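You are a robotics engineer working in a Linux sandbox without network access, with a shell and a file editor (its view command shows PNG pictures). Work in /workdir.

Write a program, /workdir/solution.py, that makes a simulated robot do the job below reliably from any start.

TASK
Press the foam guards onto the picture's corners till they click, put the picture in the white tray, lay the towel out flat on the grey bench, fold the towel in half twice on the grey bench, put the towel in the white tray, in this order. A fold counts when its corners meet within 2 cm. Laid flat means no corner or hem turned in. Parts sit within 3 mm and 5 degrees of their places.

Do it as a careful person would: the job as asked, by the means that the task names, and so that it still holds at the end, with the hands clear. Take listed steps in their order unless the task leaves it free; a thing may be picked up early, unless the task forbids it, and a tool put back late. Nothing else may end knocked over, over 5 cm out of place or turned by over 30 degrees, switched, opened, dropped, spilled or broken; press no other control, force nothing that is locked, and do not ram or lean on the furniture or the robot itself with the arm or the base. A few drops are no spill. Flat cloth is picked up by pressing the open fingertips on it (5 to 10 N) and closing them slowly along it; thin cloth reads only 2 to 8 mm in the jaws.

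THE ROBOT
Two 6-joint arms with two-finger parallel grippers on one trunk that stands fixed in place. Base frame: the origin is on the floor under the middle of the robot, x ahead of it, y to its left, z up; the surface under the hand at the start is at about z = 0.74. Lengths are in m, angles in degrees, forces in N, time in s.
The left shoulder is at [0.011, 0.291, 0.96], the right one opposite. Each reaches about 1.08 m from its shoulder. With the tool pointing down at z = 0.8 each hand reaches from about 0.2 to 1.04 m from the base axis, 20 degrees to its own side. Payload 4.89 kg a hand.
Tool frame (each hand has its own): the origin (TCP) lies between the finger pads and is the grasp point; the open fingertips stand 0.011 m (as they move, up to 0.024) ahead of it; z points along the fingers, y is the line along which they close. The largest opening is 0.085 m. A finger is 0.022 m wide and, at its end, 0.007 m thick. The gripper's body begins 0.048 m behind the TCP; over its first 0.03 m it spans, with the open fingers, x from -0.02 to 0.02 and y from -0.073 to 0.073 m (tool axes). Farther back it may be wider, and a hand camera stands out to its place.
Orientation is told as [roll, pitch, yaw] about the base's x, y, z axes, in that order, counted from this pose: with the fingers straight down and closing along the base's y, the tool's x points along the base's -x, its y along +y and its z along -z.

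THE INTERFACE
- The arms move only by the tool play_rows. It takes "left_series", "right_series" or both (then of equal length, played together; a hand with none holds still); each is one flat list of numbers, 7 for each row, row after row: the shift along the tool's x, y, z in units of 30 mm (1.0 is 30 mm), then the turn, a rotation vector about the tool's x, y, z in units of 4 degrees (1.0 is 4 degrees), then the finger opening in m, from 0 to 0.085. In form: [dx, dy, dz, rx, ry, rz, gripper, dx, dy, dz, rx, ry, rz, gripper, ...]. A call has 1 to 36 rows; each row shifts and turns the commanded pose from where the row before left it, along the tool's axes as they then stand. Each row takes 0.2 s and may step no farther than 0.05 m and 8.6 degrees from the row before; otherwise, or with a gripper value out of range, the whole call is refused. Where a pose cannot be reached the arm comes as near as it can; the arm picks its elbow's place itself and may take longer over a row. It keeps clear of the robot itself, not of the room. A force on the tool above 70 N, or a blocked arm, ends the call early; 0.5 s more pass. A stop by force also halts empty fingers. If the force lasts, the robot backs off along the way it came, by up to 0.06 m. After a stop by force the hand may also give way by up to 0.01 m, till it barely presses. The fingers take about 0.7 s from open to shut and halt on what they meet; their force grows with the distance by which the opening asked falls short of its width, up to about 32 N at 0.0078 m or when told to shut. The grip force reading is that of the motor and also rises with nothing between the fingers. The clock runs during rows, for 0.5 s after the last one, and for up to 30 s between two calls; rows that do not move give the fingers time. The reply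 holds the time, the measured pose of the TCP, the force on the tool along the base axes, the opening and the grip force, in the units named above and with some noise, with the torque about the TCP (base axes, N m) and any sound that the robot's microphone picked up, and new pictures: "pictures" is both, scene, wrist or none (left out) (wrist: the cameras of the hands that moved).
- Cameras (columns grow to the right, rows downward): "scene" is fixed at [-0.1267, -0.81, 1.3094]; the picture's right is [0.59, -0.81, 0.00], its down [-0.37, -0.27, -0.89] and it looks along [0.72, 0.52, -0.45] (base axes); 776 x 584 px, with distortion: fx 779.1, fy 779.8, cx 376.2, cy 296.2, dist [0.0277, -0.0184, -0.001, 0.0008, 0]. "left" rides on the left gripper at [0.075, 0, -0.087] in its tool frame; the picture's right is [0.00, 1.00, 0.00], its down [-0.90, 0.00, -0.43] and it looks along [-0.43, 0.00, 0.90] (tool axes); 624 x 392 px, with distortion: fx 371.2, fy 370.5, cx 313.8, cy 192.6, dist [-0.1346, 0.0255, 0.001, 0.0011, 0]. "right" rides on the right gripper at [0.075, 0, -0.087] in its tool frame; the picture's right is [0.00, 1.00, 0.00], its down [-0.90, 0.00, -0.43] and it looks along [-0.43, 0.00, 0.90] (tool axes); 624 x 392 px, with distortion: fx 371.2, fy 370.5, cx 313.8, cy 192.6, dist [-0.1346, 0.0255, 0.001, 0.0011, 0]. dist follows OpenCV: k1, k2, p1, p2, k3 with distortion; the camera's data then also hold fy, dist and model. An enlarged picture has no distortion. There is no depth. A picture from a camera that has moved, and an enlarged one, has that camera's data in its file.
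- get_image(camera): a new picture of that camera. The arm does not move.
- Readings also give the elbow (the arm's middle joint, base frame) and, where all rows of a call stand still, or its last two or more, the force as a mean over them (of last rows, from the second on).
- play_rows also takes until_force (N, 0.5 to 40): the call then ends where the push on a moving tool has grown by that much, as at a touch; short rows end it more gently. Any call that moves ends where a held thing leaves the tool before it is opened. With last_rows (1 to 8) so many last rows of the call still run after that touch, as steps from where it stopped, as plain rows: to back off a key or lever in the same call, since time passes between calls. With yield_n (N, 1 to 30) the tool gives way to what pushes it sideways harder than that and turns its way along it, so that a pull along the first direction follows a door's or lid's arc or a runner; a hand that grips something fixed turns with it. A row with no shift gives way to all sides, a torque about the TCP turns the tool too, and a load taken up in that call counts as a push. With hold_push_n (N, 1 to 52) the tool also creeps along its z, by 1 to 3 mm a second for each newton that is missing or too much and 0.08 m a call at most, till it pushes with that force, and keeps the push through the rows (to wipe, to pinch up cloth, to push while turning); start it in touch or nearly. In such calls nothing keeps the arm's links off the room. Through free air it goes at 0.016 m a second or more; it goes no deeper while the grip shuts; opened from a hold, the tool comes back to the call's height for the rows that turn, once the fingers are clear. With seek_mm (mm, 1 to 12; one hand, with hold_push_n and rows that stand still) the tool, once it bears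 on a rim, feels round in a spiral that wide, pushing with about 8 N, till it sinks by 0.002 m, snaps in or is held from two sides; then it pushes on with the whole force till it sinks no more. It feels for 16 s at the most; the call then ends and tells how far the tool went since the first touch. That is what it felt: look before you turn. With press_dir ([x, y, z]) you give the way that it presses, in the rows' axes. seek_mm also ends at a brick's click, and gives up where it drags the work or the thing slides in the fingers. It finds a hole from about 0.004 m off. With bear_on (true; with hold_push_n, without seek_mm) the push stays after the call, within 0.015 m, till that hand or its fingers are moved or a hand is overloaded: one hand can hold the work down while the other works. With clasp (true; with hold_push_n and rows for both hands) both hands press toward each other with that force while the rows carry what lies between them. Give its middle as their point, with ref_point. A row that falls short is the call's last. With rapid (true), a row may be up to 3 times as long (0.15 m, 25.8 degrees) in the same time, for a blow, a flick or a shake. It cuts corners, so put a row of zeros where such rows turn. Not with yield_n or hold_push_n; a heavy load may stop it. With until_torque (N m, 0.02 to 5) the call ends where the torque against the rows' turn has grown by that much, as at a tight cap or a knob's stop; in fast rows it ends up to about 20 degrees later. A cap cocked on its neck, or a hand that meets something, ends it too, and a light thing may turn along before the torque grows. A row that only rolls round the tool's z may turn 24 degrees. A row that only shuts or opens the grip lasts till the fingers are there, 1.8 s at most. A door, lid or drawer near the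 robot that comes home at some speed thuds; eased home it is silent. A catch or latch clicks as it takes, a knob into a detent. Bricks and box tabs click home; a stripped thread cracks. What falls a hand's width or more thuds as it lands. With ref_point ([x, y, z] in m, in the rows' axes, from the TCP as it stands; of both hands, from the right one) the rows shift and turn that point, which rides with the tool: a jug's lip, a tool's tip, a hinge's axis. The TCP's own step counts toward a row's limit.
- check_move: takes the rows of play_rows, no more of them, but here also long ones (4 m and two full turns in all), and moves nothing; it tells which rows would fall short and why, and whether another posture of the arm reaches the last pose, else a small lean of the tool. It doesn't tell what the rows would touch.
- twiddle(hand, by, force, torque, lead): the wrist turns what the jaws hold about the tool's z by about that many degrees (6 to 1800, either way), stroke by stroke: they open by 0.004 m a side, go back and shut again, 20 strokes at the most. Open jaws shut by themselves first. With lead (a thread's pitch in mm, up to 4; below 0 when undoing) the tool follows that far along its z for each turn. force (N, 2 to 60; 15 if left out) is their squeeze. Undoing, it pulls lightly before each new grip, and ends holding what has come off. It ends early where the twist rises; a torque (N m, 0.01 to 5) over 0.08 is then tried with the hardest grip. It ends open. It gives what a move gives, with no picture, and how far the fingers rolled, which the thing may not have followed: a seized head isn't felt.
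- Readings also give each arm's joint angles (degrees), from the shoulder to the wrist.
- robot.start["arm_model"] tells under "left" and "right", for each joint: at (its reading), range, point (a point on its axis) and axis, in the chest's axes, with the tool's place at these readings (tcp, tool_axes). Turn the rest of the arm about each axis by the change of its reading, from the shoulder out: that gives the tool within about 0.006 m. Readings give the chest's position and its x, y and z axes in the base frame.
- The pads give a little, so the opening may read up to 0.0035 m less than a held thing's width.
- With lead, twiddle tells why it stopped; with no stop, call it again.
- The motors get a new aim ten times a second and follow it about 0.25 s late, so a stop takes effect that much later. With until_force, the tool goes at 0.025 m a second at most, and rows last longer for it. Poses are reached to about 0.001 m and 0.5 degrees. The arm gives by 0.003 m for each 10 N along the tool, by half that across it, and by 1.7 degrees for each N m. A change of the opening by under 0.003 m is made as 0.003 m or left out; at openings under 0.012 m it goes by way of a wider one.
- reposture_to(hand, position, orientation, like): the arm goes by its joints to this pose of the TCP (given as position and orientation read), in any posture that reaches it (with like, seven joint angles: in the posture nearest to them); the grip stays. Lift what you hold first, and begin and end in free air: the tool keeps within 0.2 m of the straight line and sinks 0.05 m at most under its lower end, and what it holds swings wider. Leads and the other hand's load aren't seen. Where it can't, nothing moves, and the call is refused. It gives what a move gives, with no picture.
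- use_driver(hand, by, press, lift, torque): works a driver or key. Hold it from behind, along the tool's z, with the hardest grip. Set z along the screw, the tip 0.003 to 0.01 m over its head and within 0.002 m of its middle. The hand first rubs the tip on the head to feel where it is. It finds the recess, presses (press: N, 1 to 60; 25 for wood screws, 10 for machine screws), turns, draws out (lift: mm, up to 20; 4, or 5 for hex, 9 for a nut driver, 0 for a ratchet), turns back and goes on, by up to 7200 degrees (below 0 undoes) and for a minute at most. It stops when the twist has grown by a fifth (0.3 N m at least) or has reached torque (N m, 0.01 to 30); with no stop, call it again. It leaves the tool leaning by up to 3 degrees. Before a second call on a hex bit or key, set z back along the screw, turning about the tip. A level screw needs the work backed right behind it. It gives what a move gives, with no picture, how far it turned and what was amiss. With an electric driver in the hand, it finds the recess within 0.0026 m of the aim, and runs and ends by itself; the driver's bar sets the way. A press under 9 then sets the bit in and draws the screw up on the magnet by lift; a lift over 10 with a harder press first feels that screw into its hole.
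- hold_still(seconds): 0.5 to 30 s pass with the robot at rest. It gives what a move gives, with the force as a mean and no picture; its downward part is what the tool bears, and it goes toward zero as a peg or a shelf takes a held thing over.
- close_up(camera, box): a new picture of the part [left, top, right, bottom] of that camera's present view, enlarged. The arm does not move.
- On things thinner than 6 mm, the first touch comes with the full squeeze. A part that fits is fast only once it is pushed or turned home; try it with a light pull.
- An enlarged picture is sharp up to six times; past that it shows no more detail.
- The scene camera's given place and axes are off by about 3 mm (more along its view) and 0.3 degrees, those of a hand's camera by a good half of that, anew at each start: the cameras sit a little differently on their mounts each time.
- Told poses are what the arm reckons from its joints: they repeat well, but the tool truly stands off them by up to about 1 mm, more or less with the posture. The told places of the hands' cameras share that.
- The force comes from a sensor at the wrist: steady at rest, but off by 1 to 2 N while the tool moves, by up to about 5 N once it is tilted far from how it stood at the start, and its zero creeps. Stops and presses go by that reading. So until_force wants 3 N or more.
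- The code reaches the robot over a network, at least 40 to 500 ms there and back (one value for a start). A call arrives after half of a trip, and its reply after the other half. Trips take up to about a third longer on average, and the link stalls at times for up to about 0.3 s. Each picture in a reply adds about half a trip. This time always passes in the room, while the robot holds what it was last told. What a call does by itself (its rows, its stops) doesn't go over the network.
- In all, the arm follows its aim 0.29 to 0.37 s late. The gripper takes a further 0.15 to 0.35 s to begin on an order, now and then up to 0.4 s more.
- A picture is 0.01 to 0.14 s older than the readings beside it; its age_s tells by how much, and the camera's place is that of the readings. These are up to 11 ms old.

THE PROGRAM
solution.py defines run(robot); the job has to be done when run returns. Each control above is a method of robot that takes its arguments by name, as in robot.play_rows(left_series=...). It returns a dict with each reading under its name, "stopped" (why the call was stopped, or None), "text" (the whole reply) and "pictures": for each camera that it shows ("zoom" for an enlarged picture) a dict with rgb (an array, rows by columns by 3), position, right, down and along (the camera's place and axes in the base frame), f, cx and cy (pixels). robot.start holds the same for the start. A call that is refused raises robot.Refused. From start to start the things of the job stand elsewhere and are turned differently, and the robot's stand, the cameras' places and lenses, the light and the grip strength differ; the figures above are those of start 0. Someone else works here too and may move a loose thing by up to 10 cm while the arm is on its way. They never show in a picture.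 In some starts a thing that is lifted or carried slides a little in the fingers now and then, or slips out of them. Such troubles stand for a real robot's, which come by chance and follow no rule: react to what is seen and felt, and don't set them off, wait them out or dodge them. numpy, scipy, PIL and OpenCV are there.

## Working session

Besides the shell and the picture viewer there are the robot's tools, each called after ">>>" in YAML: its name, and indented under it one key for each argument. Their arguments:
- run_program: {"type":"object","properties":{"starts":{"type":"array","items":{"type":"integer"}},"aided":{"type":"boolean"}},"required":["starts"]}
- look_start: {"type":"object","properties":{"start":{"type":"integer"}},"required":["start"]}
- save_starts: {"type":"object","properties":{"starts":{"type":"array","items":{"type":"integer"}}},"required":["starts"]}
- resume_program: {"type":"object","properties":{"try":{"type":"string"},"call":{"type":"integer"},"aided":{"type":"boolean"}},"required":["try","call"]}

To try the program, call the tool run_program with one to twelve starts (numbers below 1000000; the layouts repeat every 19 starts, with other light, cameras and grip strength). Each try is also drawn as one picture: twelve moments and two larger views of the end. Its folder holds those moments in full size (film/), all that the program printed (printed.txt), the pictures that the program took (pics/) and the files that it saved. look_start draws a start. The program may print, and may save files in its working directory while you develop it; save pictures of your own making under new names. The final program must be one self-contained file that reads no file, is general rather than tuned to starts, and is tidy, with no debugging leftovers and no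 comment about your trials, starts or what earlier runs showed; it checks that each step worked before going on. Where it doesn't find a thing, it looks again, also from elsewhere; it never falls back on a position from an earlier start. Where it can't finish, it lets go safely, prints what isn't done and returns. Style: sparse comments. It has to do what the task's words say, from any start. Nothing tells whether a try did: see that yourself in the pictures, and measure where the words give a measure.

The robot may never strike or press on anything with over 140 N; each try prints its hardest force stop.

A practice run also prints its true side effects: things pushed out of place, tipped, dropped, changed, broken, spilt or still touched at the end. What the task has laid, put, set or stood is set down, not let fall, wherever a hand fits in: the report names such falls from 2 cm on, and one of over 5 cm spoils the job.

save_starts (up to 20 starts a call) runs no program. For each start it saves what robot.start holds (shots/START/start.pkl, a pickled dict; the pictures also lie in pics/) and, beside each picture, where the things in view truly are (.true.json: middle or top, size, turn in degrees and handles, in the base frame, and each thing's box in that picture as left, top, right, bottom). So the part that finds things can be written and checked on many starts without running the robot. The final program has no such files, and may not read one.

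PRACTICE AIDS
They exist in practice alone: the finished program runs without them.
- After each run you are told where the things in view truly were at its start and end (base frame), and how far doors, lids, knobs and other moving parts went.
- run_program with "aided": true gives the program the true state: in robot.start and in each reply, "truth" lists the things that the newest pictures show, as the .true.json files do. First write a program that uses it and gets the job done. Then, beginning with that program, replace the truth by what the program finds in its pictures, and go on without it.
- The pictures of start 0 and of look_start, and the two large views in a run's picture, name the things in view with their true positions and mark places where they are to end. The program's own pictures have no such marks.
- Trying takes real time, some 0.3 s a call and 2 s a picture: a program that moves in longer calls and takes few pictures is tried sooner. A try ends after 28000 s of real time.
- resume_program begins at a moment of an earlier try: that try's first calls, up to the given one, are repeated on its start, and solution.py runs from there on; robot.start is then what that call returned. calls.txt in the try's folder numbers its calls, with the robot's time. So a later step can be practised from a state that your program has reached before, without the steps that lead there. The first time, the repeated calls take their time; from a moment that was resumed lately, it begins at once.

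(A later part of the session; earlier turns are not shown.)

>>> run_program:
  starts: [57,58,59,60,61,62,63,64,65,67,68,69]
  aided: true

```text
start 57: the program ran to its end; ended at 1052 s after 309 calls; force stops 0; side effects: none; picture: runs/078_start57/film.png
truly, at the start (base frame, m): corner guard middle [0.6, 0.221, 0.763], turned -164.0 degrees; corner guard middle [0.622, 0.148, 0.763], turned -164.0 degrees; corner guard middle [0.504, 0.193, 0.763], turned -164.0 degrees; corner guard middle [0.526, 0.12, 0.763], turned -164.0 degrees; picture middle [0.61, 0.011, 0.764], turned -164.0 degrees; white tray top [0.565, -0.541, 0.744], turned -94.0 degrees; towel middle [0.634, -0.219, 0.759], its own corners [[0.586, -0.234, 0.743], [0.639, -0.338, 0.743], [0.727, -0.087, 0.744], [0.532, -0.11, 0.743]], 31% lying open; grey bench top [0.77, -0.22, 0.74], turned -90.0 degrees; picture board middle [0.588, 0.086, 0.749], turned -164.0 degrees; white tray middle [0.565, -0.541, 0.767], turned -94.0 degrees
truly, at the end (base frame, m): corner guard middle [0.656, -0.531, 0.763], turned 177.0 degrees; corner guard middle [0.65, -0.624, 0.763], turned 87.0 degrees; corner guard middle [0.522, -0.523, 0.763], turned -94.0 degrees; corner guard middle [0.517, -0.616, 0.763], turned -4.0 degrees; picture middle [0.586, -0.574, 0.754], turned 177.0 degrees; white tray top [0.565, -0.541, 0.744], turned -94.0 degrees; towel middle [0.671, -0.151, 0.75], its own corners [[0.552, -0.087, 0.778], [0.815, -0.022, 0.744], [0.806, -0.293, 0.744], [0.511, -0.292, 0.743]], 57% lying open; grey bench top [0.77, -0.22, 0.74], turned -90.0 degrees; white tray middle [0.565, -0.541, 0.767], turned -94.0 degrees
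Not done: folding the towel and putting it in the tray, and what follows it (the towel does not lie flat)

start 58: the program ran to its end; ended at 658 s after 219 calls; force stops 0; side effects: none; picture: runs/078_start58/film.png
truly, at the start (base frame, m): corner guard middle [0.479, 0.187, 0.763], turned -125.0 degrees; corner guard middle [0.542, 0.143, 0.763], turned -125.0 degrees; corner guard middle [0.422, 0.105, 0.763], turned -125.0 degrees; corner guard middle [0.484, 0.061, 0.763], turned -125.0 degrees; picture middle [0.618, 0.029, 0.764], turned -125.0 degrees; towel middle [0.505, -0.153, 0.761], its own corners [[0.462, -0.181, 0.743], [0.546, -0.265, 0.744], [0.542, -0.044, 0.766], [0.358, -0.145, 0.745]], 30% lying open; grey bench top [0.72, -0.22, 0.74], turned -90.0 degrees; picture board middle [0.554, 0.074, 0.749], turned -125.0 degrees; white tray middle [0.524, -0.553, 0.767], turned -101.0 degrees
truly, at the end (base frame, m): corner guard middle [0.617, -0.552, 0.763], turned 169.0 degrees; corner guard middle [0.6, -0.644, 0.763], turned 79.0 degrees; corner guard middle [0.469, -0.619, 0.763], turned -11.0 degrees; picture middle [0.543, -0.586, 0.754], turned 169.0 degrees; towel middle [0.508, -0.54, 0.774], its own corners [[0.438, -0.442, 0.757], [0.439, -0.452, 0.751], [0.441, -0.456, 0.747], [0.433, -0.453, 0.764]], 24% lying open; grey bench top [0.72, -0.22, 0.74], turned -90.0 degrees; white tray middle [0.524, -0.552, 0.767], turned -100.0 degrees

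start 59: the program ran to its end; ended at 224 s after 91 calls; force stops 0; side effects: none; picture: runs/078_start59/film.png
truly, at the start (base frame, m): corner guard middle [0.655, 0.18, 0.763], turned 177.0 degrees; corner guard middle [0.651, 0.104, 0.763], turned 177.0 degrees; corner guard middle [0.555, 0.184, 0.763], turned 177.0 degrees; corner guard middle [0.551, 0.108, 0.763], turned 177.0 degrees; picture middle [0.595, -0.022, 0.764], turned 177.0 degrees; white tray top [0.458, -0.547, 0.744], turned -91.0 degrees; towel middle [0.43, -0.212, 0.763], its own corners [[0.392, -0.238, 0.743], [0.492, -0.301, 0.743], [0.443, -0.077, 0.743], [0.293, -0.238, 0.743]], 25% lying open; grey bench top [0.67, -0.27, 0.74], turned -90.0 degrees; picture board middle [0.599, 0.056, 0.749], turned 177.0 degrees; white tray middle [0.458, -0.547, 0.767], turned -91.0 degrees
truly, at the end (base frame, m): corner guard middle [0.664, 0.022, 0.773], turned 176.0 degrees; corner guard middle [0.64, 0.159, 0.763], turned -179.0 degrees; corner guard middle [0.531, 0.029, 0.773], turned -93.0 degrees; corner guard middle [0.526, -0.065, 0.773], turned -3.0 degrees; picture middle [0.595, -0.021, 0.764], turned 177.0 degrees; white tray top [0.458, -0.547, 0.744], turned -91.0 degrees; towel middle [0.43, -0.212, 0.763], its own corners [[0.392, -0.238, 0.743], [0.492, -0.301, 0.743], [0.443, -0.077, 0.743], [0.293, -0.238, 0.743]], 25% lying open; grey bench top [0.67, -0.27, 0.74], turned -90.0 degrees; white tray middle [0.458, -0.547, 0.767], turned -91.0 degrees
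Not done: pressing the guards on, and what follows it (not all guards clicked on)

start 60: the program ran to its end; ended at 526 s after 157 calls; force stops 0; side effects: none; picture: runs/078_start60/film.png
truly, at the start (base frame, m): corner guard middle [0.686, -0.038, 0.763], turned 10.0 degrees; corner guard middle [0.673, 0.037, 0.763], turned 10.0 degrees; corner guard middle [0.784, -0.021, 0.763], turned 10.0 degrees; corner guard middle [0.772, 0.054, 0.763], turned 10.0 degrees; picture middle [0.701, 0.171, 0.764], turned 10.0 degrees; white tray top [0.612, -0.447, 0.744], turned -73.0 degrees; towel middle [0.555, -0.164, 0.762], its own corners [[0.523, -0.2, 0.743], [0.628, -0.254, 0.743], [0.55, -0.016, 0.744], [0.426, -0.171, 0.743]], 27% lying open; grey bench top [0.82, -0.17, 0.74], turned -90.0 degrees; picture board middle [0.714, 0.094, 0.749], turned 10.0 degrees; white tray middle [0.612, -0.447, 0.767], turned -73.0 degrees
truly, at the end (base frame, m): corner guard middle [0.691, -0.407, 0.763], turned -163.0 degrees; corner guard middle [0.717, -0.496, 0.763], turned 106.0 degrees; corner guard middle [0.589, -0.534, 0.763], turned 16.0 degrees; picture middle [0.64, -0.47, 0.754], turned -164.0 degrees; towel middle [0.592, -0.442, 0.774], its own corners [[0.484, -0.399, 0.76], [0.485, -0.401, 0.751], [0.489, -0.404, 0.747], [0.484, -0.401, 0.773]], 23% lying open; grey bench top [0.82, -0.17, 0.74], turned -90.0 degrees; white tray middle [0.613, -0.447, 0.767], turned -73.0 degrees

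start 61: the program ran to its end; ended at 808 s after 232 calls; force stops 0; side effects: none; picture: runs/078_start61/film.png
truly, at the start (base frame, m): corner guard middle [0.615, 0.127, 0.763], turned 158.0 degrees; corner guard middle [0.587, 0.057, 0.763], turned 158.0 degrees; corner guard middle [0.522, 0.164, 0.763], turned 158.0 degrees; corner guard middle [0.494, 0.094, 0.763], turned 158.0 degrees; picture middle [0.493, -0.043, 0.764], turned 158.0 degrees; white tray top [0.462, -0.509, 0.744], turned -82.0 degrees; towel middle [0.474, -0.196, 0.767], its own corners [[0.445, -0.234, 0.743], [0.557, -0.266, 0.743], [0.457, -0.049, 0.764], [0.359, -0.257, 0.743]], 26% lying open; grey bench top [0.67, -0.27, 0.74], turned -90.0 degrees; white tray middle [0.462, -0.509, 0.767], turned -82.0 degrees; picture board middle [0.522, 0.029, 0.749], turned 158.0 degrees
truly, at the end (base frame, m): corner guard middle [0.429, -0.594, 0.763], turned 8.0 degrees; corner guard middle [0.561, -0.577, 0.763], turned 97.0 degrees; corner guard middle [0.549, -0.484, 0.763], turned -173.0 degrees; picture middle [0.489, -0.539, 0.754], turned 8.0 degrees; white tray top [0.462, -0.509, 0.744], turned -82.0 degrees; towel middle [0.441, -0.505, 0.773], its own corners [[0.339, -0.44, 0.757], [0.341, -0.448, 0.753], [0.34, -0.449, 0.747], [0.337, -0.453, 0.766]], 23% lying open; grey bench top [0.67, -0.27, 0.74], turned -90.0 degrees; white tray middle [0.462, -0.509, 0.767], turned -82.0 degrees

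start 62: the program ran to its end; ended at 533 s after 168 calls; force stops 0; side effects: none; picture: runs/078_start62/film.png
truly, at the start (base frame, m): corner guard middle [0.463, 0.21, 0.763], turned -170.0 degrees; corner guard middle [0.476, 0.136, 0.763], turned -170.0 degrees; corner guard middle [0.365, 0.193, 0.763], turned -170.0 degrees; corner guard middle [0.378, 0.118, 0.763], turned -170.0 degrees; picture middle [0.45, 0.001, 0.764], turned -170.0 degrees; white tray top [0.474, -0.424, 0.744], turned -111.0 degrees; towel middle [0.518, -0.137, 0.764], its own corners [[0.483, -0.169, 0.743], [0.59, -0.216, 0.743], [0.51, 0.013, 0.776], [0.382, -0.175, 0.743]], 26% lying open; grey bench top [0.67, -0.17, 0.74], turned -90.0 degrees; white tray middle [0.474, -0.424, 0.767], turned -111.0 degrees; picture board middle [0.436, 0.078, 0.749], turned -170.0 degrees
truly, at the end (base frame, m): corner guard middle [0.566, -0.441, 0.763], turned 158.0 degrees; corner guard middle [0.532, -0.528, 0.763], turned 69.0 degrees; corner guard middle [0.408, -0.479, 0.763], turned -21.0 degrees; picture middle [0.487, -0.46, 0.754], turned 159.0 degrees; white tray top [0.474, -0.424, 0.744], turned -111.0 degrees; towel middle [0.456, -0.415, 0.774], its own corners [[0.403, -0.314, 0.759], [0.404, -0.312, 0.751], [0.406, -0.318, 0.747], [0.394, -0.322, 0.762]], 23% lying open; grey bench top [0.67, -0.17, 0.74], turned -90.0 degrees; white tray middle [0.474, -0.424, 0.767], turned -111.0 degrees

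start 63: the program ran to its end; ended at 1251 s after 351 calls; force stops 0; side effects: none; picture: runs/078_start63/film.png
truly, at the start (base frame, m): corner guard middle [0.568, 0.107, 0.763], turned -18.0 degrees; corner guard middle [0.591, 0.18, 0.763], turned -18.0 degrees; corner guard middle [0.663, 0.077, 0.763], turned -18.0 degrees; corner guard middle [0.687, 0.149, 0.763], turned -18.0 degrees; picture middle [0.678, 0.286, 0.764], turned -18.0 degrees; white tray top [0.483, -0.477, 0.744], turned -90.0 degrees; towel middle [0.454, -0.053, 0.762], its own corners [[0.417, -0.078, 0.743], [0.511, -0.146, 0.743], [0.489, 0.087, 0.743], [0.315, -0.033, 0.743]], 26% lying open; grey bench top [0.72, -0.12, 0.74], turned -90.0 degrees; picture board middle [0.654, 0.212, 0.749], turned -18.0 degrees; white tray middle [0.483, -0.477, 0.767], turned -90.0 degrees
truly, at the end (base frame, m): corner guard middle [0.571, -0.462, 0.763], turned -180.0 degrees; corner guard middle [0.571, -0.555, 0.763], turned 90.0 degrees; corner guard middle [0.438, -0.556, 0.763], turned 1.0 degrees; picture middle [0.504, -0.509, 0.754], turned -180.0 degrees; white tray top [0.483, -0.477, 0.744], turned -90.0 degrees; towel middle [0.465, -0.469, 0.774], its own corners [[0.377, -0.397, 0.75], [0.374, -0.395, 0.755], [0.368, -0.409, 0.764], [0.373, -0.402, 0.747]], 23% lying open; grey bench top [0.72, -0.12, 0.74], turned -90.0 degrees; white tray middle [0.483, -0.477, 0.767], turned -90.0 degrees

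start 64: the program ran to its end; ended at 1644 s after 490 calls; force stops 0; side effects: none; picture: runs/078_start64/film.png
truly, at the start (base frame, m): corner guard middle [0.521, 0.194, 0.763], turned -106.0 degrees; corner guard middle [0.595, 0.174, 0.763], turned -106.0 degrees; corner guard middle [0.494, 0.098, 0.763], turned -106.0 degrees; corner guard middle [0.567, 0.077, 0.763], turned -106.0 degrees; picture middle [0.704, 0.091, 0.764], turned -106.0 degrees; white tray top [0.545, -0.604, 0.744], turned -88.0 degrees; towel middle [0.658, -0.221, 0.759], its own corners [[0.612, -0.236, 0.743], [0.668, -0.339, 0.743], [0.76, -0.087, 0.743], [0.531, -0.131, 0.744]], 32% lying open; grey bench top [0.77, -0.27, 0.74], turned -90.0 degrees; picture board middle [0.629, 0.112, 0.749], turned -106.0 degrees; white tray middle [0.545, -0.604, 0.767], turned -88.0 degrees
truly, at the end (base frame, m): corner guard middle [0.633, -0.577, 0.763], turned -178.0 degrees; corner guard middle [0.637, -0.67, 0.763], turned 92.0 degrees; corner guard middle [0.504, -0.676, 0.763], turned 2.0 degrees; picture middle [0.569, -0.626, 0.754], turned -178.0 degrees; towel middle [0.517, -0.589, 0.773], its own corners [[0.414, -0.517, 0.763], [0.426, -0.535, 0.746], [0.437, -0.533, 0.747], [0.425, -0.529, 0.779]], 23% lying open; grey bench top [0.77, -0.27, 0.74], turned -90.0 degrees; white tray middle [0.544, -0.6, 0.767], turned -88.0 degrees

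start 65: the program ran to its end; ended at 502 s after 165 calls; force stops 0; side effects: none; picture: runs/078_start65/film.png
truly, at the start (base frame, m): corner guard middle [0.711, 0.086, 0.763], turned 131.0 degrees; corner guard middle [0.654, 0.036, 0.763], turned 131.0 degrees; corner guard middle [0.646, 0.162, 0.763], turned 131.0 degrees; corner guard middle [0.588, 0.112, 0.763], turned 131.0 degrees; picture middle [0.525, -0.01, 0.764], turned 131.0 degrees; towel middle [0.597, -0.197, 0.761], its own corners [[0.548, -0.203, 0.743], [0.6, -0.307, 0.743], [0.689, -0.072, 0.744], [0.486, -0.114, 0.769]], 27% lying open; grey bench top [0.72, -0.27, 0.74], turned -90.0 degrees; picture board middle [0.584, 0.041, 0.749], turned 131.0 degrees; white tray middle [0.509, -0.529, 0.767], turned -103.0 degrees
truly, at the end (base frame, m): corner guard middle [0.449, -0.596, 0.763], turned -13.0 degrees; corner guard middle [0.579, -0.626, 0.763], turned 77.0 degrees; corner guard middle [0.601, -0.535, 0.763], turned 167.0 degrees; picture middle [0.525, -0.566, 0.754], turned -13.0 degrees; towel middle [0.494, -0.519, 0.773], its own corners [[0.423, -0.422, 0.759], [0.42, -0.432, 0.754], [0.419, -0.434, 0.747], [0.418, -0.433, 0.77]], 23% lying open; grey bench top [0.72, -0.27, 0.74], turned -90.0 degrees; white tray middle [0.509, -0.529, 0.767], turned -103.0 degrees

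start 67: the program ran to its end; ended at 573 s after 168 calls; force stops 0; side effects: none; picture: runs/078_start67/film.png
truly, at the start (base frame, m): corner guard middle [0.558, 0.075, 0.763], turned -56.0 degrees; corner guard middle [0.621, 0.118, 0.763], turned -56.0 degrees; corner guard middle [0.614, -0.007, 0.763], turned -56.0 degrees; corner guard middle [0.677, 0.035, 0.763], turned -56.0 degrees; picture middle [0.755, 0.149, 0.764], turned -56.0 degrees; white tray top [0.541, -0.507, 0.744], turned -82.0 degrees; towel middle [0.55, -0.166, 0.763], its own corners [[0.511, -0.186, 0.743], [0.604, -0.258, 0.743], [0.573, -0.034, 0.753], [0.416, -0.162, 0.743]], 23% lying open; grey bench top [0.77, -0.22, 0.74], turned -90.0 degrees; white tray middle [0.541, -0.507, 0.767], turned -82.0 degrees; picture board middle [0.69, 0.105, 0.749], turned -56.0 degrees
truly, at the end (base frame, m): corner guard middle [0.63, -0.482, 0.763], turned -172.0 degrees; corner guard middle [0.643, -0.574, 0.763], turned 97.0 degrees; corner guard middle [0.511, -0.593, 0.763], turned 8.0 degrees; picture middle [0.571, -0.537, 0.754], turned -172.0 degrees; towel middle [0.522, -0.505, 0.774], its own corners [[0.432, -0.434, 0.753], [0.434, -0.441, 0.75], [0.432, -0.448, 0.747], [0.421, -0.451, 0.762]], 23% lying open; grey bench top [0.77, -0.22, 0.74], turned -90.0 degrees; white tray middle [0.542, -0.507, 0.767], turned -82.0 degrees

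start 68: the program ran to its end; ended at 565 s after 173 calls; force stops 0; side effects: none; picture: runs/078_start68/film.png
truly, at the start (base frame, m): corner guard middle [0.498, 0.147, 0.763], turned 157.0 degrees; corner guard middle [0.468, 0.077, 0.763], turned 157.0 degrees; corner guard middle [0.406, 0.186, 0.763], turned 157.0 degrees; corner guard middle [0.376, 0.116, 0.763], turned 157.0 degrees; picture middle [0.373, -0.022, 0.764], turned 157.0 degrees; towel middle [0.403, -0.203, 0.762], its own corners [[0.361, -0.231, 0.743], [0.444, -0.314, 0.745], [0.453, -0.077, 0.761], [0.258, -0.195, 0.744]], 29% lying open; grey bench top [0.62, -0.22, 0.74], turned -90.0 degrees; white tray middle [0.384, -0.571, 0.767], turned -85.0 degrees; picture board middle [0.403, 0.05, 0.749], turned 157.0 degrees; orange t-shirt middle [0.621, -0.82, 0.772], its own corners (two of the hem, then the upper outer ends) [[0.536, -0.835, 0.742], [0.613, -0.817, 0.741], [0.669, -0.919, 0.741], [0.564, -0.746, 0.741]], the middle of its top edge [0.711, -0.848, 0.742], 20% lying open
truly, at the end (base frame, m): corner guard middle [0.347, -0.65, 0.763], turned 5.0 degrees; corner guard middle [0.48, -0.638, 0.763], turned 95.0 degrees; corner guard middle [0.472, -0.545, 0.763], turned -175.0 degrees; picture middle [0.409, -0.597, 0.754], turned 5.0 degrees; towel middle [0.37, -0.575, 0.776], its own corners [[0.271, -0.515, 0.755], [0.277, -0.519, 0.747], [0.264, -0.542, 0.747], [0.271, -0.521, 0.766]], 23% lying open; grey bench top [0.62, -0.22, 0.74], turned -90.0 degrees; white tray middle [0.384, -0.57, 0.767], turned -85.0 degrees

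start 69: the program ran to its end; ended at 238 s after 82 calls; force stops 0; side effects: none; picture: runs/078_start69/film.png
truly, at the start (base frame, m): corner guard middle [0.459, 0.083, 0.763], turned -92.0 degrees; corner guard middle [0.535, 0.08, 0.763], turned -92.0 degrees; corner guard middle [0.456, -0.017, 0.763], turned -92.0 degrees; corner guard middle [0.532, -0.02, 0.763], turned -92.0 degrees; picture middle [0.661, 0.027, 0.764], turned -92.0 degrees; white tray top [0.453, -0.557, 0.744], turned -85.0 degrees; towel middle [0.501, -0.225, 0.76], its own corners [[0.439, -0.261, 0.743], [0.547, -0.334, 0.743], [0.541, -0.101, 0.744], [0.355, -0.209, 0.745]], 31% lying open; grey bench top [0.67, -0.32, 0.74], turned -90.0 degrees; picture board middle [0.583, 0.029, 0.749], turned -92.0 degrees; white tray middle [0.453, -0.557, 0.767], turned -85.0 degrees
truly, at the end (base frame, m): corner guard middle [0.449, 0.053, 0.763], turned -91.0 degrees; corner guard middle [0.707, 0.097, 0.773], turned 179.0 degrees; corner guard middle [0.454, -0.019, 0.763], turned -91.0 degrees; corner guard middle [0.705, -0.037, 0.773], turned 89.0 degrees; picture middle [0.659, 0.031, 0.764], turned -91.0 degrees; white tray top [0.453, -0.557, 0.744], turned -85.0 degrees; towel middle [0.501, -0.225, 0.76], its own corners [[0.439, -0.261, 0.743], [0.547, -0.334, 0.743], [0.541, -0.101, 0.744], [0.355, -0.209, 0.745]], 31% lying open; grey bench top [0.67, -0.32, 0.74], turned -90.0 degrees; white tray middle [0.453, -0.557, 0.767], turned -85.0 degrees
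Not done: pressing the guards on, and what follows it (not all guards clicked on)
```

```bash
cd /workdir; cut -c1-200 runs/078_start59/log.txt | head -60; echo; cut -c1-200 runs/078_start69/log.txt | head -50
```

```text
   4.2 survey 4 front 0.267 [{'yaw': -90.0, 'centre': [0.67, -0.27, 0.74]}] (-0.5 0.3 -0.4) (-2.5 0.1 0.5) (-2.8 0.6 0.7)
  32.8 mount left 12 [-0.5  1.1  2.5 -0.4 -0.  -0. ] rms 0.09 ['(-1.1 -0.6 0.2)', '(-1.6 0.3 0.5)', '(-1.7 0.2 0.5)', '(-2.5 1.0 1.3)']
  36.6 frame (0.0 1.1 0.4) loose 4
  43.7 guard [0.9, 0.26, -0.0] (-1.5 0.4 0.5)
  49.1  grip 0.0383 4.9 [-0.2  0.7  0.6] inhand [-2, 0, 0] over 0.7
  50.4   ! 13 stopped in row 4 (left hand): the held thing left the tool; the commanded pose is now the measured one
  54.1 frame (-0.2 1.4 0.2) loose 4
  57.4 guard [0.95, 0.25, 0.02] (-1.2 0.4 0.5)
  62.1  grip 0.037 6.0 [-0.4 -0.2  2.7] inhand [-1, 0, 1] over 0.5
  66.3 frame (0.4 1.5 0.1) loose 4
  69.6 guard [0.92, 0.26, 0.01] (-1.1 0.5 0.6)
  75.3   ! 25 stopped in row 6 (left hand): the held thing left the tool; the commanded pose is now the measured one
  75.3  grip 0.0396 3.9 [-0.4 -0.2 -0.3] inhand [-1, -1, -1] over -0.6
  79.2 frame (-0.2 1.4 0.1) loose 4
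  82.5 guard [0.97, 0.25, 0.03] (-1.0 1.0 0.6)
  87.5  grip 0.0383 4.6 [-0.2  0.1  0.9] inhand [-1, -1, 1] over 0.6
  91.3  over 2 0.0475 agree 0.91 0.64 over 0.6 seen -1.6 inhand [-2, 0, 0] (-0.6 0.9 0.8) seat [0, 2] [-1, 3]
  94.2  in 8.5 [-1.1  1.1  3.8] ('true', [0, 1], 3)
 101.8   ! 38 heard: snap
 101.8  press -0.8 True [-9.1  5.  36.1]
 104.4 frame (-0.4 1.3 -0.1) loose 3
 107.3 guard [0.99, 0.33, 0.25] (-0.8 0.3 0.5)
 112.0  grip 0.037 5.8 [-0.7  0.5  1.4] inhand [-1, -1, 2] over 1.1
 116.0 frame (-1.3 1.2 0.1) loose 3
 118.8 guard [0.97, 0.32, 0.23] (-0.7 1.0 -0.2)
 124.2   ! 50 stopped in row 6 (left hand): the held thing left the tool; the commanded pose is now the measured one
 124.2  grip 0.0396 3.3 [-0.4 -0.2  0.1] inhand [-1, -1, 0] over 0.3
 127.7 frame (-0.0 0.9 -0.1) loose 3
 130.7 guard [0.98, 0.34, 0.16] (-0.7 1.0 0.0)
 135.4  grip 0.037 5.6 [-0.2 -0.4  0.9] inhand [-2, -1, 1] over 0.3
 138.8 frame (-0.1 1.3 -0.1) loose 3
 141.9 guard [0.99, 0.33, 0.24] (-1.1 1.0 -0.1)
 147.9 frame (-0.1 1.0 -0.1) loose 3
 151.2 guard [0.86, 0.05, -0.19] (-1.0 1.1 0.4)
 156.4  grip 0.0383 4.3 [-0.2  0.2  1.8] inhand [-2, -1, 1] over 0.5
 161.4  over 3 0.0475 agree 1.00 0.91 over 0.5 seen -1.0 inhand [-1, 1, 0] (-0.5 1.7 0.2) seat [0, 1] [-1, 0]
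 164.1  in -0.2 [ 0.3 -0.3  1.7] ('true', [1, 0], 10)
 169.6   ! 71 the left tool went since the first touch: [-0.0036, 0.0009, -0.0078] | stopped in row 3 (left hand): it sank and bears again, or is held from two sides; the commanded pose is now the mea
 169.6  seek 8.1 [0.3 0.3 2.2] ('true', [-1, 0], 2)
 177.3   ! 75 heard: snap
 177.3  press -0.8 True [-8.   5.  36.4]
 187.2 frame (-0.5 0.4 0.2) loose 2
 194.2 guard [0.85, 0.12, 0.03] (-0.6 0.9 0.4)
 199.8  grip 0.0383 4.5 [ 0.1  0.  -0.3] inhand [-1, 0, 0] over 0.2
 206.5  over 0 0.0475 agree 1.00 0.69 over 0.2 seen 3.4 inhand [-1, 0, 6] (-0.7 1.1 0.4) seat [0, 0] [0, 0]
 209.4  in 8.5 [-0.8  0.3  2.6] ('true', [1, -1], 1)
 216.8   ! 89 heard: snap
 216.8  press -0.7 True [-7.9  6.5 36.1]
 217.7 FAIL pressing the guards on Traceback (most recent call last):
  File "solution.py", line 1615, in attempt
    step()
    ~~~~^^
  File "solution.py", line 956, in fit_guards
    raise Unfinished('not all guards clicked on')
<run_path>.Unfinished: not all guards clicked on


   4.3 survey 4 front 0.271 [{'yaw': -90.0, 'centre': [0.67, -0.32, 0.74]}] (-0.9 -0.9 0.2) (2.2 -1.6 -0.3) (0.7 -1.4 0.3)
  37.2 mount left 16 [0.1 0.2 2.8 1.4 0.1 0. ] rms 0.15 ['(0.7 0.2 0.1)', '(0.2 -1.7 1.1)', '(0.2 -0.6 0.6)', '(0.6 -1.4 0.6)']
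  39.3 frame (0.9 -0.7 0.2) loose 4
  44.1 guard [0.14, 0.12, 0.19] (15.7 25.4 -1.9)
  48.1 frame (1.3 -0.9 0.2) loose 4
  53.0 guard [0.87, 0.39, 0.27] (0.8 -1.3 0.2)
  58.8   ! 15 stopped in row 6 (left hand): the held thing left the tool; the commanded pose is now the measured one
  58.8  grip 0.0397 3.0 [-0.3 -0.5  0. ] inhand [-1, 0, 0] over 0.4
  69.8 frame (1.1 -0.8 0.2) loose 4
  73.0 guard [0.89, 0.34, 0.19] (0.3 -0.5 0.6)
  79.2   ! 22 stopped in row 6 (left hand): the held thing left the tool; the commanded pose is now the measured one
  79.2  grip 0.0397 4.1 [-1.3 -1.1 -0.4] inhand [-1, 0, -1] over -0.0
  82.9 frame (1.0 -0.9 0.2) loose 4
  86.1 guard [0.89, 0.35, 0.16] (0.3 -1.3 0.4)
  91.7   ! 28 stopped in row 6 (left hand): the held thing left the tool; the commanded pose is now the measured one
  91.7  grip 0.0387 5.4 [-0.1 -0.6  0.4] inhand [-1, 0, 0] over 0.2
  95.2 frame (1.0 -0.7 0.2) loose 4
  98.6 guard [0.89, 0.35, 0.17] (0.3 -1.2 -0.0)
 103.8  grip 0.0381 4.3 [-0.6 -0.7  1.3] inhand [-1, 1, 0] over -0.1
 109.0  over 1 0.0477 agree 0.94 0.85 over -0.1 seen -2.2 inhand [-1, 0, -1] (1.3 -0.5 0.6) seat [1, 0] [0, 0]
 112.3  in 6.1 [ 0.1 -0.6  1. ] ('true', [0, 1], 3)
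 129.8   ! 38 the left tool went since the first touch: [-0.0026, 0.0055, -0.0002]
 129.8  seek 6.8 [-3.5 -6.3  6.4] ('true', [0, 1], 3)
 137.8   ! 42 heard: snap
 137.8  press -2.0 True [-8.5  2.6 34.8]
 142.8 frame (1.1 -0.5 -0.2) loose 3
 146.0 guard [0.86, 0.09, 0.03] (1.0 -1.3 0.7)
 151.4  grip 0.0381 4.7 [-0.7 -0.5  3.6] inhand [-2, 0, 2] over 1.7
 158.8  over 0 0.0477 agree 1.00 0.69 over 1.7 seen -0.4 inhand [-2, 0, 1] (0.5 0.2 0.0) seat [1, -1] [1, 0]
 162.1  in 8.5 [0.2 0.  0.5] ('true', [1, 0], 1)
 170.1   ! 55 heard: snap
 170.1  press -1.2 True [-9.7  5.  36. ]
 173.1 frame (1.4 -1.0 -0.1) loose 2
 177.9 guard [0.83, 0.33, 0.3] (1.3 -1.1 -0.7)
 183.6   ! 61 stopped in row 6 (left hand): the held thing left the tool; the commanded pose is now the measured one
 183.6  grip 0.0387 3.9 [-0.3 -0.6  0.6] inhand [-1, 0, -1] over -0.3
 195.0 frame (1.4 -0.8 -0.2) loose 2
 198.2 guard [0.86, 0.03, -0.1] (0.7 -1.4 0.4)
 204.7   ! 68 stopped in row 6 (left hand): the held thing left the tool; the commanded pose is now the measured one
 204.7  grip 0.0397 3.0 [-0.7 -0.5  0.3] inhand [-1, 0, -1] over -0.2
 208.8 frame (1.4 -0.7 -0.1) loose 2
 211.9 guard [0.86, 0.04, -0.09] (0.7 -1.1 -0.1)
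 218.2  grip 0.0329 12.0 [ 0.2 -1.   1. ] inhand [-1, 0, 1] over 0.7
 222.6 frame (1.5 -0.5 -0.0) loose 2
 226.0 guard [0.87, 0.04, -0.08] (0.8 -0.7 -0.1)
 231.8   ! 80 stopped in row 6 (left hand): the held thing left the tool; the commanded pose is now the measured one
 231.8  grip 0.0397 7.8 [ 0.1 -0.8  0.4] inhand [0, 0, 0] over 0.7
 233.8 FAIL pressing the guards on Traceback (most recent call last):
  File "solution.py", line 1615, in attempt
    step()
```

```bash
cd /workdir; for s in 57 58 60 61 62 63 64 65 67 68; do echo "== $s"; grep -h "FOLD\|seen spread\|BOXED\|in tray\|carry plan\|FAIL" runs/078_start$s/log.txt | cut -c1-130; done
```

```text
== 57
 361.9 FOLD1 [-2, -1] [1, 8] seen [[-1, 6], [1, 7]]
 386.8 FOLD2 SPREAD 26 [[-2, -1], [-3, 10], [-2, -16]] seen [-3, -13] open 0.27 top 0.772
 386.8   seen spread 23
1013.4 FAIL folding the towel and putting it in the tray Traceback (most recent call last):
== 58
 533.3 FOLD1 [4, 0] [-1, 5] seen [[1, 4], [0, -4]]
 556.9 FOLD2 SPREAD 12 [[3, 1], [-3, 11], [0, -1]] seen [1, 2] open 0.27 top 0.775
 556.9   seen spread 10
 560.6 carry plan (0.05, 0.02, (0, 0))
 609.3 BOXED SPREAD 13 [[-3, 3], [-5, 12], [-8, 1]] c [-88, 51] [[0.0, -2.0, 8.0], [-2.0, 0.0, 1.0]] open 0.24 top 0.799
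 623.4 in tray area 0.0248 out -30 [-10, -6]
== 60
 417.8 FOLD1 [1, 0] [-4, 7] seen [[0, 12], [0, 7]]
 443.0 FOLD2 SPREAD 11 [[0, 0], [2, 4], [6, -6]] seen [4, 6] open 0.26 top 0.773
 443.0   seen spread 9
 447.3 carry plan (0.0, 0.0, (0, 0))
 484.1 BOXED SPREAD 7 [[-3, 4], [-3, 6], [-4, 4]] c [-94, 47] [[-4.0, 1.0, 10.0], [-1.0, 1.0, 0.0]] open 0.23 top 0.798
 485.7 in tray area 0.0244 out -37 [-9, -19]
== 61
 698.4 FOLD1 [-3, -4] [2, 9] seen [[-5, 2], [1, 8]]
 725.0 FOLD2 SPREAD 12 [[-3, -3], [-1, 4], [-1, -8]] seen [-7, -8] open 0.26 top 0.772
 725.0   seen spread 13
 729.4 carry plan (0.0, 0.0, (0, 0))
 767.2 BOXED SPREAD 13 [[1, 1], [0, 9], [-3, -4]] c [-103, 52] [[-0.0, -1.0, 8.0], [-0.0, 0.0, -1.0]] open 0.23 top 0.799
 768.9 in tray area 0.0249 out -34 [-8, -12]
== 62
 428.1 FOLD1 [-3, 1] [1, 10] seen [[-6, 5], [2, 9]]
 453.3 FOLD2 SPREAD 9 [[-2, 1], [1, 1], [1, -8]] seen [-3, -9] open 0.27 top 0.774
 453.3   seen spread 14
 457.4 carry plan (0.0, 0.0, (0, 0))
 493.9 BOXED SPREAD 14 [[-4, 5], [-4, 3], [-10, -8]] c [-94, 46] [[0.0, 1.0, 10.0], [0.0, -0.0, 1.0]] open 0.23 top 0.806
 495.6 in tray area 0.0250 out -37 [-17, 4]
== 63
 812.0 FOLD1 [9, 0] [1, 9] seen [[-16, -7], [-1, 7]]
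 838.7 FOLD2 SPREAD 18 [[0, 3], [2, 1], [4, -14]] seen [-4, -16] open 0.26 top 0.777
 838.7   seen spread 22
1144.2 FOLD1 [2, -1] [-3, 9] seen [[-1, 4], [-8, 6]]
1170.0 FOLD2 SPREAD 15 [[2, -1], [1, 3], [0, -12]] seen [-2, -4] open 0.27 top 0.773
1170.0   seen spread 16
1174.5 carry plan (0.0, 0.0, (0, 0))
1212.2 BOXED SPREAD 15 [[4, 5], [1, 7], [-5, -7]] c [-100, 51] [[-1.0, 5.0, 9.0], [1.0, -0.0, 1.0]] open 0.23 top 0.800
1213.9 in tray area 0.0240 out -38 [-14, -10]
== 64
 383.3 FOLD1 [-9, -1] [-15, 8] seen [[-9, 6], [-16, -5]]
 407.7 FOLD2 SPREAD 22 [[-8, -1], [-5, 13], [12, -1]] seen [7, 6] open 0.26 top 0.777
 407.7   seen spread 18
 851.5 FOLD1 [-11, 5] [-19, 8] seen [[-16, 6], [-14, -7]]
 876.4 FOLD2 SPREAD 24 [[-12, 5], [-13, 14], [8, 2]] seen [3, 5] open 0.27 top 0.779
 876.4   seen spread 21
1403.1 FOLD1 [-4, -3] [-10, 13] seen [[-19, -6], [-16, 16]]
1512.8 FOLD1 [-10, -2] [-13, 0] seen [[-14, 1], [-12, -2]]
1536.7 FOLD2 SPREAD 23 [[-11, -2], [-8, 9], [9, -6]] seen [1, 14] open 0.26 top 0.783
1536.7   seen spread 20
1540.8 carry plan (0.11, 0.08, (0, 0))
1592.8 BOXED SPREAD 28 [[-11, -3], [-22, 17], [-12, 3]] c [-88, 43] [[-5.0, -2.0, 7.0], [0.0, -1.0, 2.0]] open 0.23 top 0.799
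1608.2 in tray area 0.0233 out -28 [-5, -6]
== 65
 396.0 FOLD1 [6, 0] [-3, 7] seen [[3, 4], [0, 7]]
 419.6 FOLD2 SPREAD 12 [[3, 1], [5, 7], [8, -5]] seen [4, -6] open 0.27 top 0.774
 419.6   seen spread 13
 423.6 carry plan (0.0, 0.0, (0, 0))
 459.4 BOXED SPREAD 13 [[1, 2], [1, 13], [-1, 1]] c [-97, 47] [[1.0, 2.0, 8.0], [-1.0, 1.0, 0.0]] open 0.23 top 0.796
 460.7 in tray area 0.0241 out -38 [-6, 2]
== 67
 456.6 FOLD1 [3, -1] [6, 9] seen [[3, 5], [-1, 8]]
 484.8 FOLD2 SPREAD 15 [[3, 1], [1, 9], [-5, -5]] seen [-6, -7] open 0.27 top 0.776
 484.8   seen spread 18
 489.3 carry plan (0.0, 0.0, (0, 0))
 530.5 BOXED SPREAD 20 [[3, 7], [2, 14], [-11, -1]] c [-90, 50] [[-1.0, 0.0, 5.0], [-2.0, 0.0, 1.0]] open 0.23 top 0.803
 532.4 in tray area 0.0243 out -33 [-14, 10]
== 68
 427.3 FOLD1 [-1, 0] [-2, 12] seen [[-5, 4], [-6, 9]]
 453.4 FOLD2 SPREAD 8 [[0, 2], [0, 1], [6, -3]] seen [-4, -4] open 0.26 top 0.771
 453.4   seen spread 8
 458.0 carry plan (0.12179999999999999, 0.09, (180, 0))
 509.7 BOXED SPREAD 28 [[15, 22], [10, 26], [10, 20]] c [-107, 11] [[1.0, -1.0, -0.0], [-3.0, 1.0, -2.0]] open 0.23 top 0.803
 526.6 in tray area 0.0252 out -32 [-15, 4]
```

```bash
cd /workdir && ls dev && wc -l dev/*.py && cat dev/build.sh && cat dev/base.py dev/debug.py
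```

```text
base.py
build.sh
cam.py
cloth.py
data.py
debug.py
e1.py
e10.py
e11.py
e12.py
e13.py
e14.py
e15.py
e16.py
e17.py
e18.py
e19.py
e2.py
e20.py
e21.py
e22.py
e23.py
e24.py
e25.py
e26.py
e27.py
e28.py
e29.py
e3.py
e30.py
e31.py
e32.py
e33.py
e34.py
e35.py
e36.py
e37.py
e38.py
e39.py
e4.py
e40.py
e41.py
e42.py
e5.py
e6.py
e7.py
e8.py
e9.py
exp.py
fake.py
kcheck.py
kin.py
lab.py
lab.sh
layouts.py
main.py
mont.py
par.py
rig.py
rigid.py
scout.py
see.py
soft.py
things.py
util.py
var.sh
    60 dev/base.py
    39 dev/cam.py
   139 dev/cloth.py
    34 dev/data.py
    57 dev/debug.py
    30 dev/e1.py
    89 dev/e10.py
    30 dev/e11.py
    11 dev/e12.py
    38 dev/e13.py
    35 dev/e14.py
    36 dev/e15.py
    17 dev/e16.py
     5 dev/e17.py
    17 dev/e18.py
    15 dev/e19.py
    19 dev/e2.py
    28 dev/e20.py
    21 dev/e21.py
    38 dev/e22.py
    41 dev/e23.py
    42 dev/e24.py
    15 dev/e25.py
    39 dev/e26.py
    23 dev/e27.py
    48 dev/e28.py
    20 dev/e29.py
    33 dev/e3.py
    53 dev/e30.py
    23 dev/e31.py
    40 dev/e32.py
    46 dev/e33.py
    29 dev/e34.py
    48 dev/e35.py
    18 dev/e36.py
    28 dev/e37.py
    47 dev/e38.py
    47 dev/e39.py
     6 dev/e4.py
    25 dev/e40.py
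    14 dev/e41.py
    10 dev/e42.py
    35 dev/e5.py
    23 dev/e6.py
    34 dev/e7.py
    44 dev/e8.py
    82 dev/e9.py
    43 dev/exp.py
    33 dev/fake.py
    21 dev/kcheck.py
    60 dev/kin.py
    76 dev/lab.py
    25 dev/layouts.py
    20 dev/main.py
    13 dev/mont.py
     1 dev/par.py
   118 dev/rig.py
   463 dev/rigid.py
    56 dev/scout.py
   187 dev/see.py
   372 dev/soft.py
    78 dev/things.py
    11 dev/util.py
  3248 total
#!/bin/bash
# build.sh [final]
cd /workdir/dev
parts="base kin rig see things cloth scout rigid soft main"
python3 - "$1" $parts <<'P'
import sys,os,re
final=sys.argv[1]=='final'; out=[]
for p in sys.argv[2:]:
    if os.path.exists(p+'.py'): out.append(open(p+'.py').read().strip('\n'))
    if p=='base' and not final: out.append(open('debug.py').read().strip('\n'))
s='\n\n\n'.join(out)+'\n'
if final: s=''.join(l for l in s.splitlines(True) if not l.rstrip().endswith('#D'))
open('/workdir/solution.py','w').write(s)
P
python3 -m py_compile /workdir/solution.py && wc -l /workdir/solution.py
import itertools
import math
from collections import namedtuple

import cv2
import numpy as np
from scipy.ndimage import distance_transform_edt, gaussian_filter1d, map_coordinates, minimum_filter1d
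from scipy.spatial.transform import Rotation as Rot

HOME = np.diag([-1.0, 1.0, -1.0])
X, Y, UP = np.eye(3)
OPEN = 0.085
HANDS = ('left', 'right')
SIDE = {'left': 1.0, 'right': -1.0}
OTHER = {'left': 'right', 'right': 'left'}
LENS = np.array([0.075, 0, -0.087])


def unit(v):
    v = np.asarray(v, float)
    return v / (np.linalg.norm(v) + 1e-12)


def wrap(a, period=360.0):
    return (a + period / 2) % period - period / 2


def heading(a):
    return np.array([math.cos(math.radians(a)), math.sin(math.radians(a)), 0.0])


def bearing(v):
    return math.degrees(math.atan2(v[1], v[0]))


def turn(axis, a):
    return Rot.from_rotvec(unit(axis) * math.radians(a)).as_matrix()


def down(yaw, pitch=0.0, roll=0.0):
    return Rot.from_euler('xyz', [roll, pitch, yaw], degrees=True).as_matrix() @ HOME


def tilt(R, way, angle):
    """Leans the tool so that the fingers point partly along the way."""
    return turn(np.cross(way, UP), angle) @ R


def at(p, z):
    return np.array([p[0], p[1], z], float)


def apart(a, b):
    return math.hypot(a[0] - b[0], a[1] - b[1])


def lean_and_yaw(R):
    axis = np.cross(-UP, R[:, 2])
    lean = unit(axis) * math.atan2(np.linalg.norm(axis), -R[2, 2])
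    return lean, bearing(Rot.from_rotvec(-lean).apply(-R[:, 0]))
import json, time
np.set_printoptions(suppress=True, linewidth=200, legacy='1.25')
KNOWN = {}
def log(*a):
    with open('log.txt', 'a') as f: print('%6.1f' % KNOWN.get('t', 0), *a, file=f)
def absorb(r):
    KNOWN['t'] = r['t']; names = {}
    for t in r.get('truth') or []:
        t = dict(t)
        if t['name'] == 'picture board' and 'centre' not in t: t['centre'] = t['top']
        t.setdefault('centre', t.get('top')); names.setdefault(t['name'], []).append(t)
    KNOWN.update(names)
    if names:
        with open('truth.jsonl', 'a') as f: f.write(json.dumps({'t': r['t'], 'n': KNOWN.get('n', 0), 'truth': r['truth']}) + '\n')
def trace(g, way, options):
    r = g.last; KNOWN['n'] = KNOWN.get('n', 0) + 1; absorb(r)
    extra = ' | '.join(l for l in r['text'].split('\n') if not l.startswith(('left_', 'right_', 'chest', 't:', 'left joints', 'right joints', 'stops so far', 'picture', 'truth', 'hardest press')))
    if extra and not ('until_force' in options and 'as much as was asked' in extra and 'heard' not in extra): log('  !', KNOWN['n'], extra[:230])
def miss(g, name, p, per=180):
    if name not in KNOWN: return '-'
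    t = min(KNOWN[name], key=lambda t: apart(t['centre'], p)); c = t['centre']
    return '(%.1f %.1f %.1f)' % ((p[0] - c[0]) * 1000, (p[1] - c[1]) * 1000, wrap(p[2] - t['yaw'], per))
def fact(g, name):
    return [{k: v for k, v in t.items() if k in ('centre', 'yaw', 'tilt', 'foot_top_z')} for t in KNOWN.get(name, [])]
def mm(v): return (np.asarray(v)[..., :2] * 1000).round().astype(int).tolist()
def own():
    return np.array(KNOWN['towel'][0]['own_corners']) if 'towel' in KNOWN else np.zeros((4, 3))
def towel_fact():
    if 'towel' not in KNOWN: return '-'
    t = KNOWN['towel'][0]; return 'open %.2f top %.3f' % (t['lies_open'], t['top_z'])
def spread(yaw=0):
    C = own(); k = np.argsort(C[:, 2]); return 'SPREAD %.0f' % (1000 * max(apart(a, b) for a in C for b in C)), 'REL', (((C[[1, 0, 3]] - C[2]) @ turn(UP, yaw)) * 1000).round().astype(int).tolist()
def nearguard(p):
    return min(KNOWN['corner guard'], key=lambda t: apart(t['centre'], p)) if 'corner guard' in KNOWN else None
def inhand(g, side):
    p, R = g.measured('left'); t = nearguard(p)
    if t is None: return '-'
    return 'inhand %s' % ((((np.array(t['centre']) - p) @ R) - (0.007, 0, GUARD_GRIP + 0.0095)) * 1000).round().astype(int).tolist()
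def trueseat(frame, k):
    t = KNOWN['picture'][0]; return seat(np.array([*t['centre'][:2], frame[2] + wrap(t['yaw'] - frame[2], 180)]), k)
def seatmiss(frame, k):
    return mm(seat(frame, k) - trueseat(frame, k)) if 'picture' in KNOWN else '-'
def truemiss(k, frame):
    if 'picture' not in KNOWN: return '-'
    s = trueseat(frame, k); t = nearguard(s); return 'true', mm(np.array(t['centre']) - s), round(1000 * (t['centre'][2] - 0.773))
def stack(g): return ((own()[[2, 1, 0, 3]] - g.tip('right')) @ g.rot['right'] * 1000).round().astype(int).tolist()
def note(tag, **v):
    v = {k: np.asarray(x).tolist() if x is not None else None for k, x in v.items()}
    with open('data.jsonl', 'a') as f: f.write(json.dumps(dict(v, tag=tag, t=KNOWN['t'], own=own().tolist(), pic=KNOWN.get('n', 0))) + '\n')
def ids(corners): KNOWN['ids'] = [int(np.linalg.norm(own() - corners[k], axis=1).argmin()) for k in (3, 2, 1, 0)]; return KNOWN['ids']
def rel(yaw):
    C = own()[KNOWN.get('ids', [0, 1, 2, 3])]; return 'SPREAD %.0f' % (1000 * max(apart(a, b) for a in C for b in C)), mm((C[1:] - C[0]) @ turn(UP, yaw))
def film(job, tag, pose):
    if KNOWN.get('film'):
        job.go({h: () for h in HANDS}, pictures='wrist'); C = own()[KNOWN['ids']]
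        log('  ', tag, [job.gap(h) for h in HANDS], [round(job.force(h)[2]) for h in HANDS], 'L1', mm(local(pose, C[0])), round(C[0, 2] * 1000 - 740), ((C[1:] - C[0]) @ turn(UP, pose[2]) * 1000).round().astype(int).tolist(), 'tip', mm(local(pose, job.tip('left'))))
        ssnap(job, tag, at(pose, job.tip('left')[2]))
```

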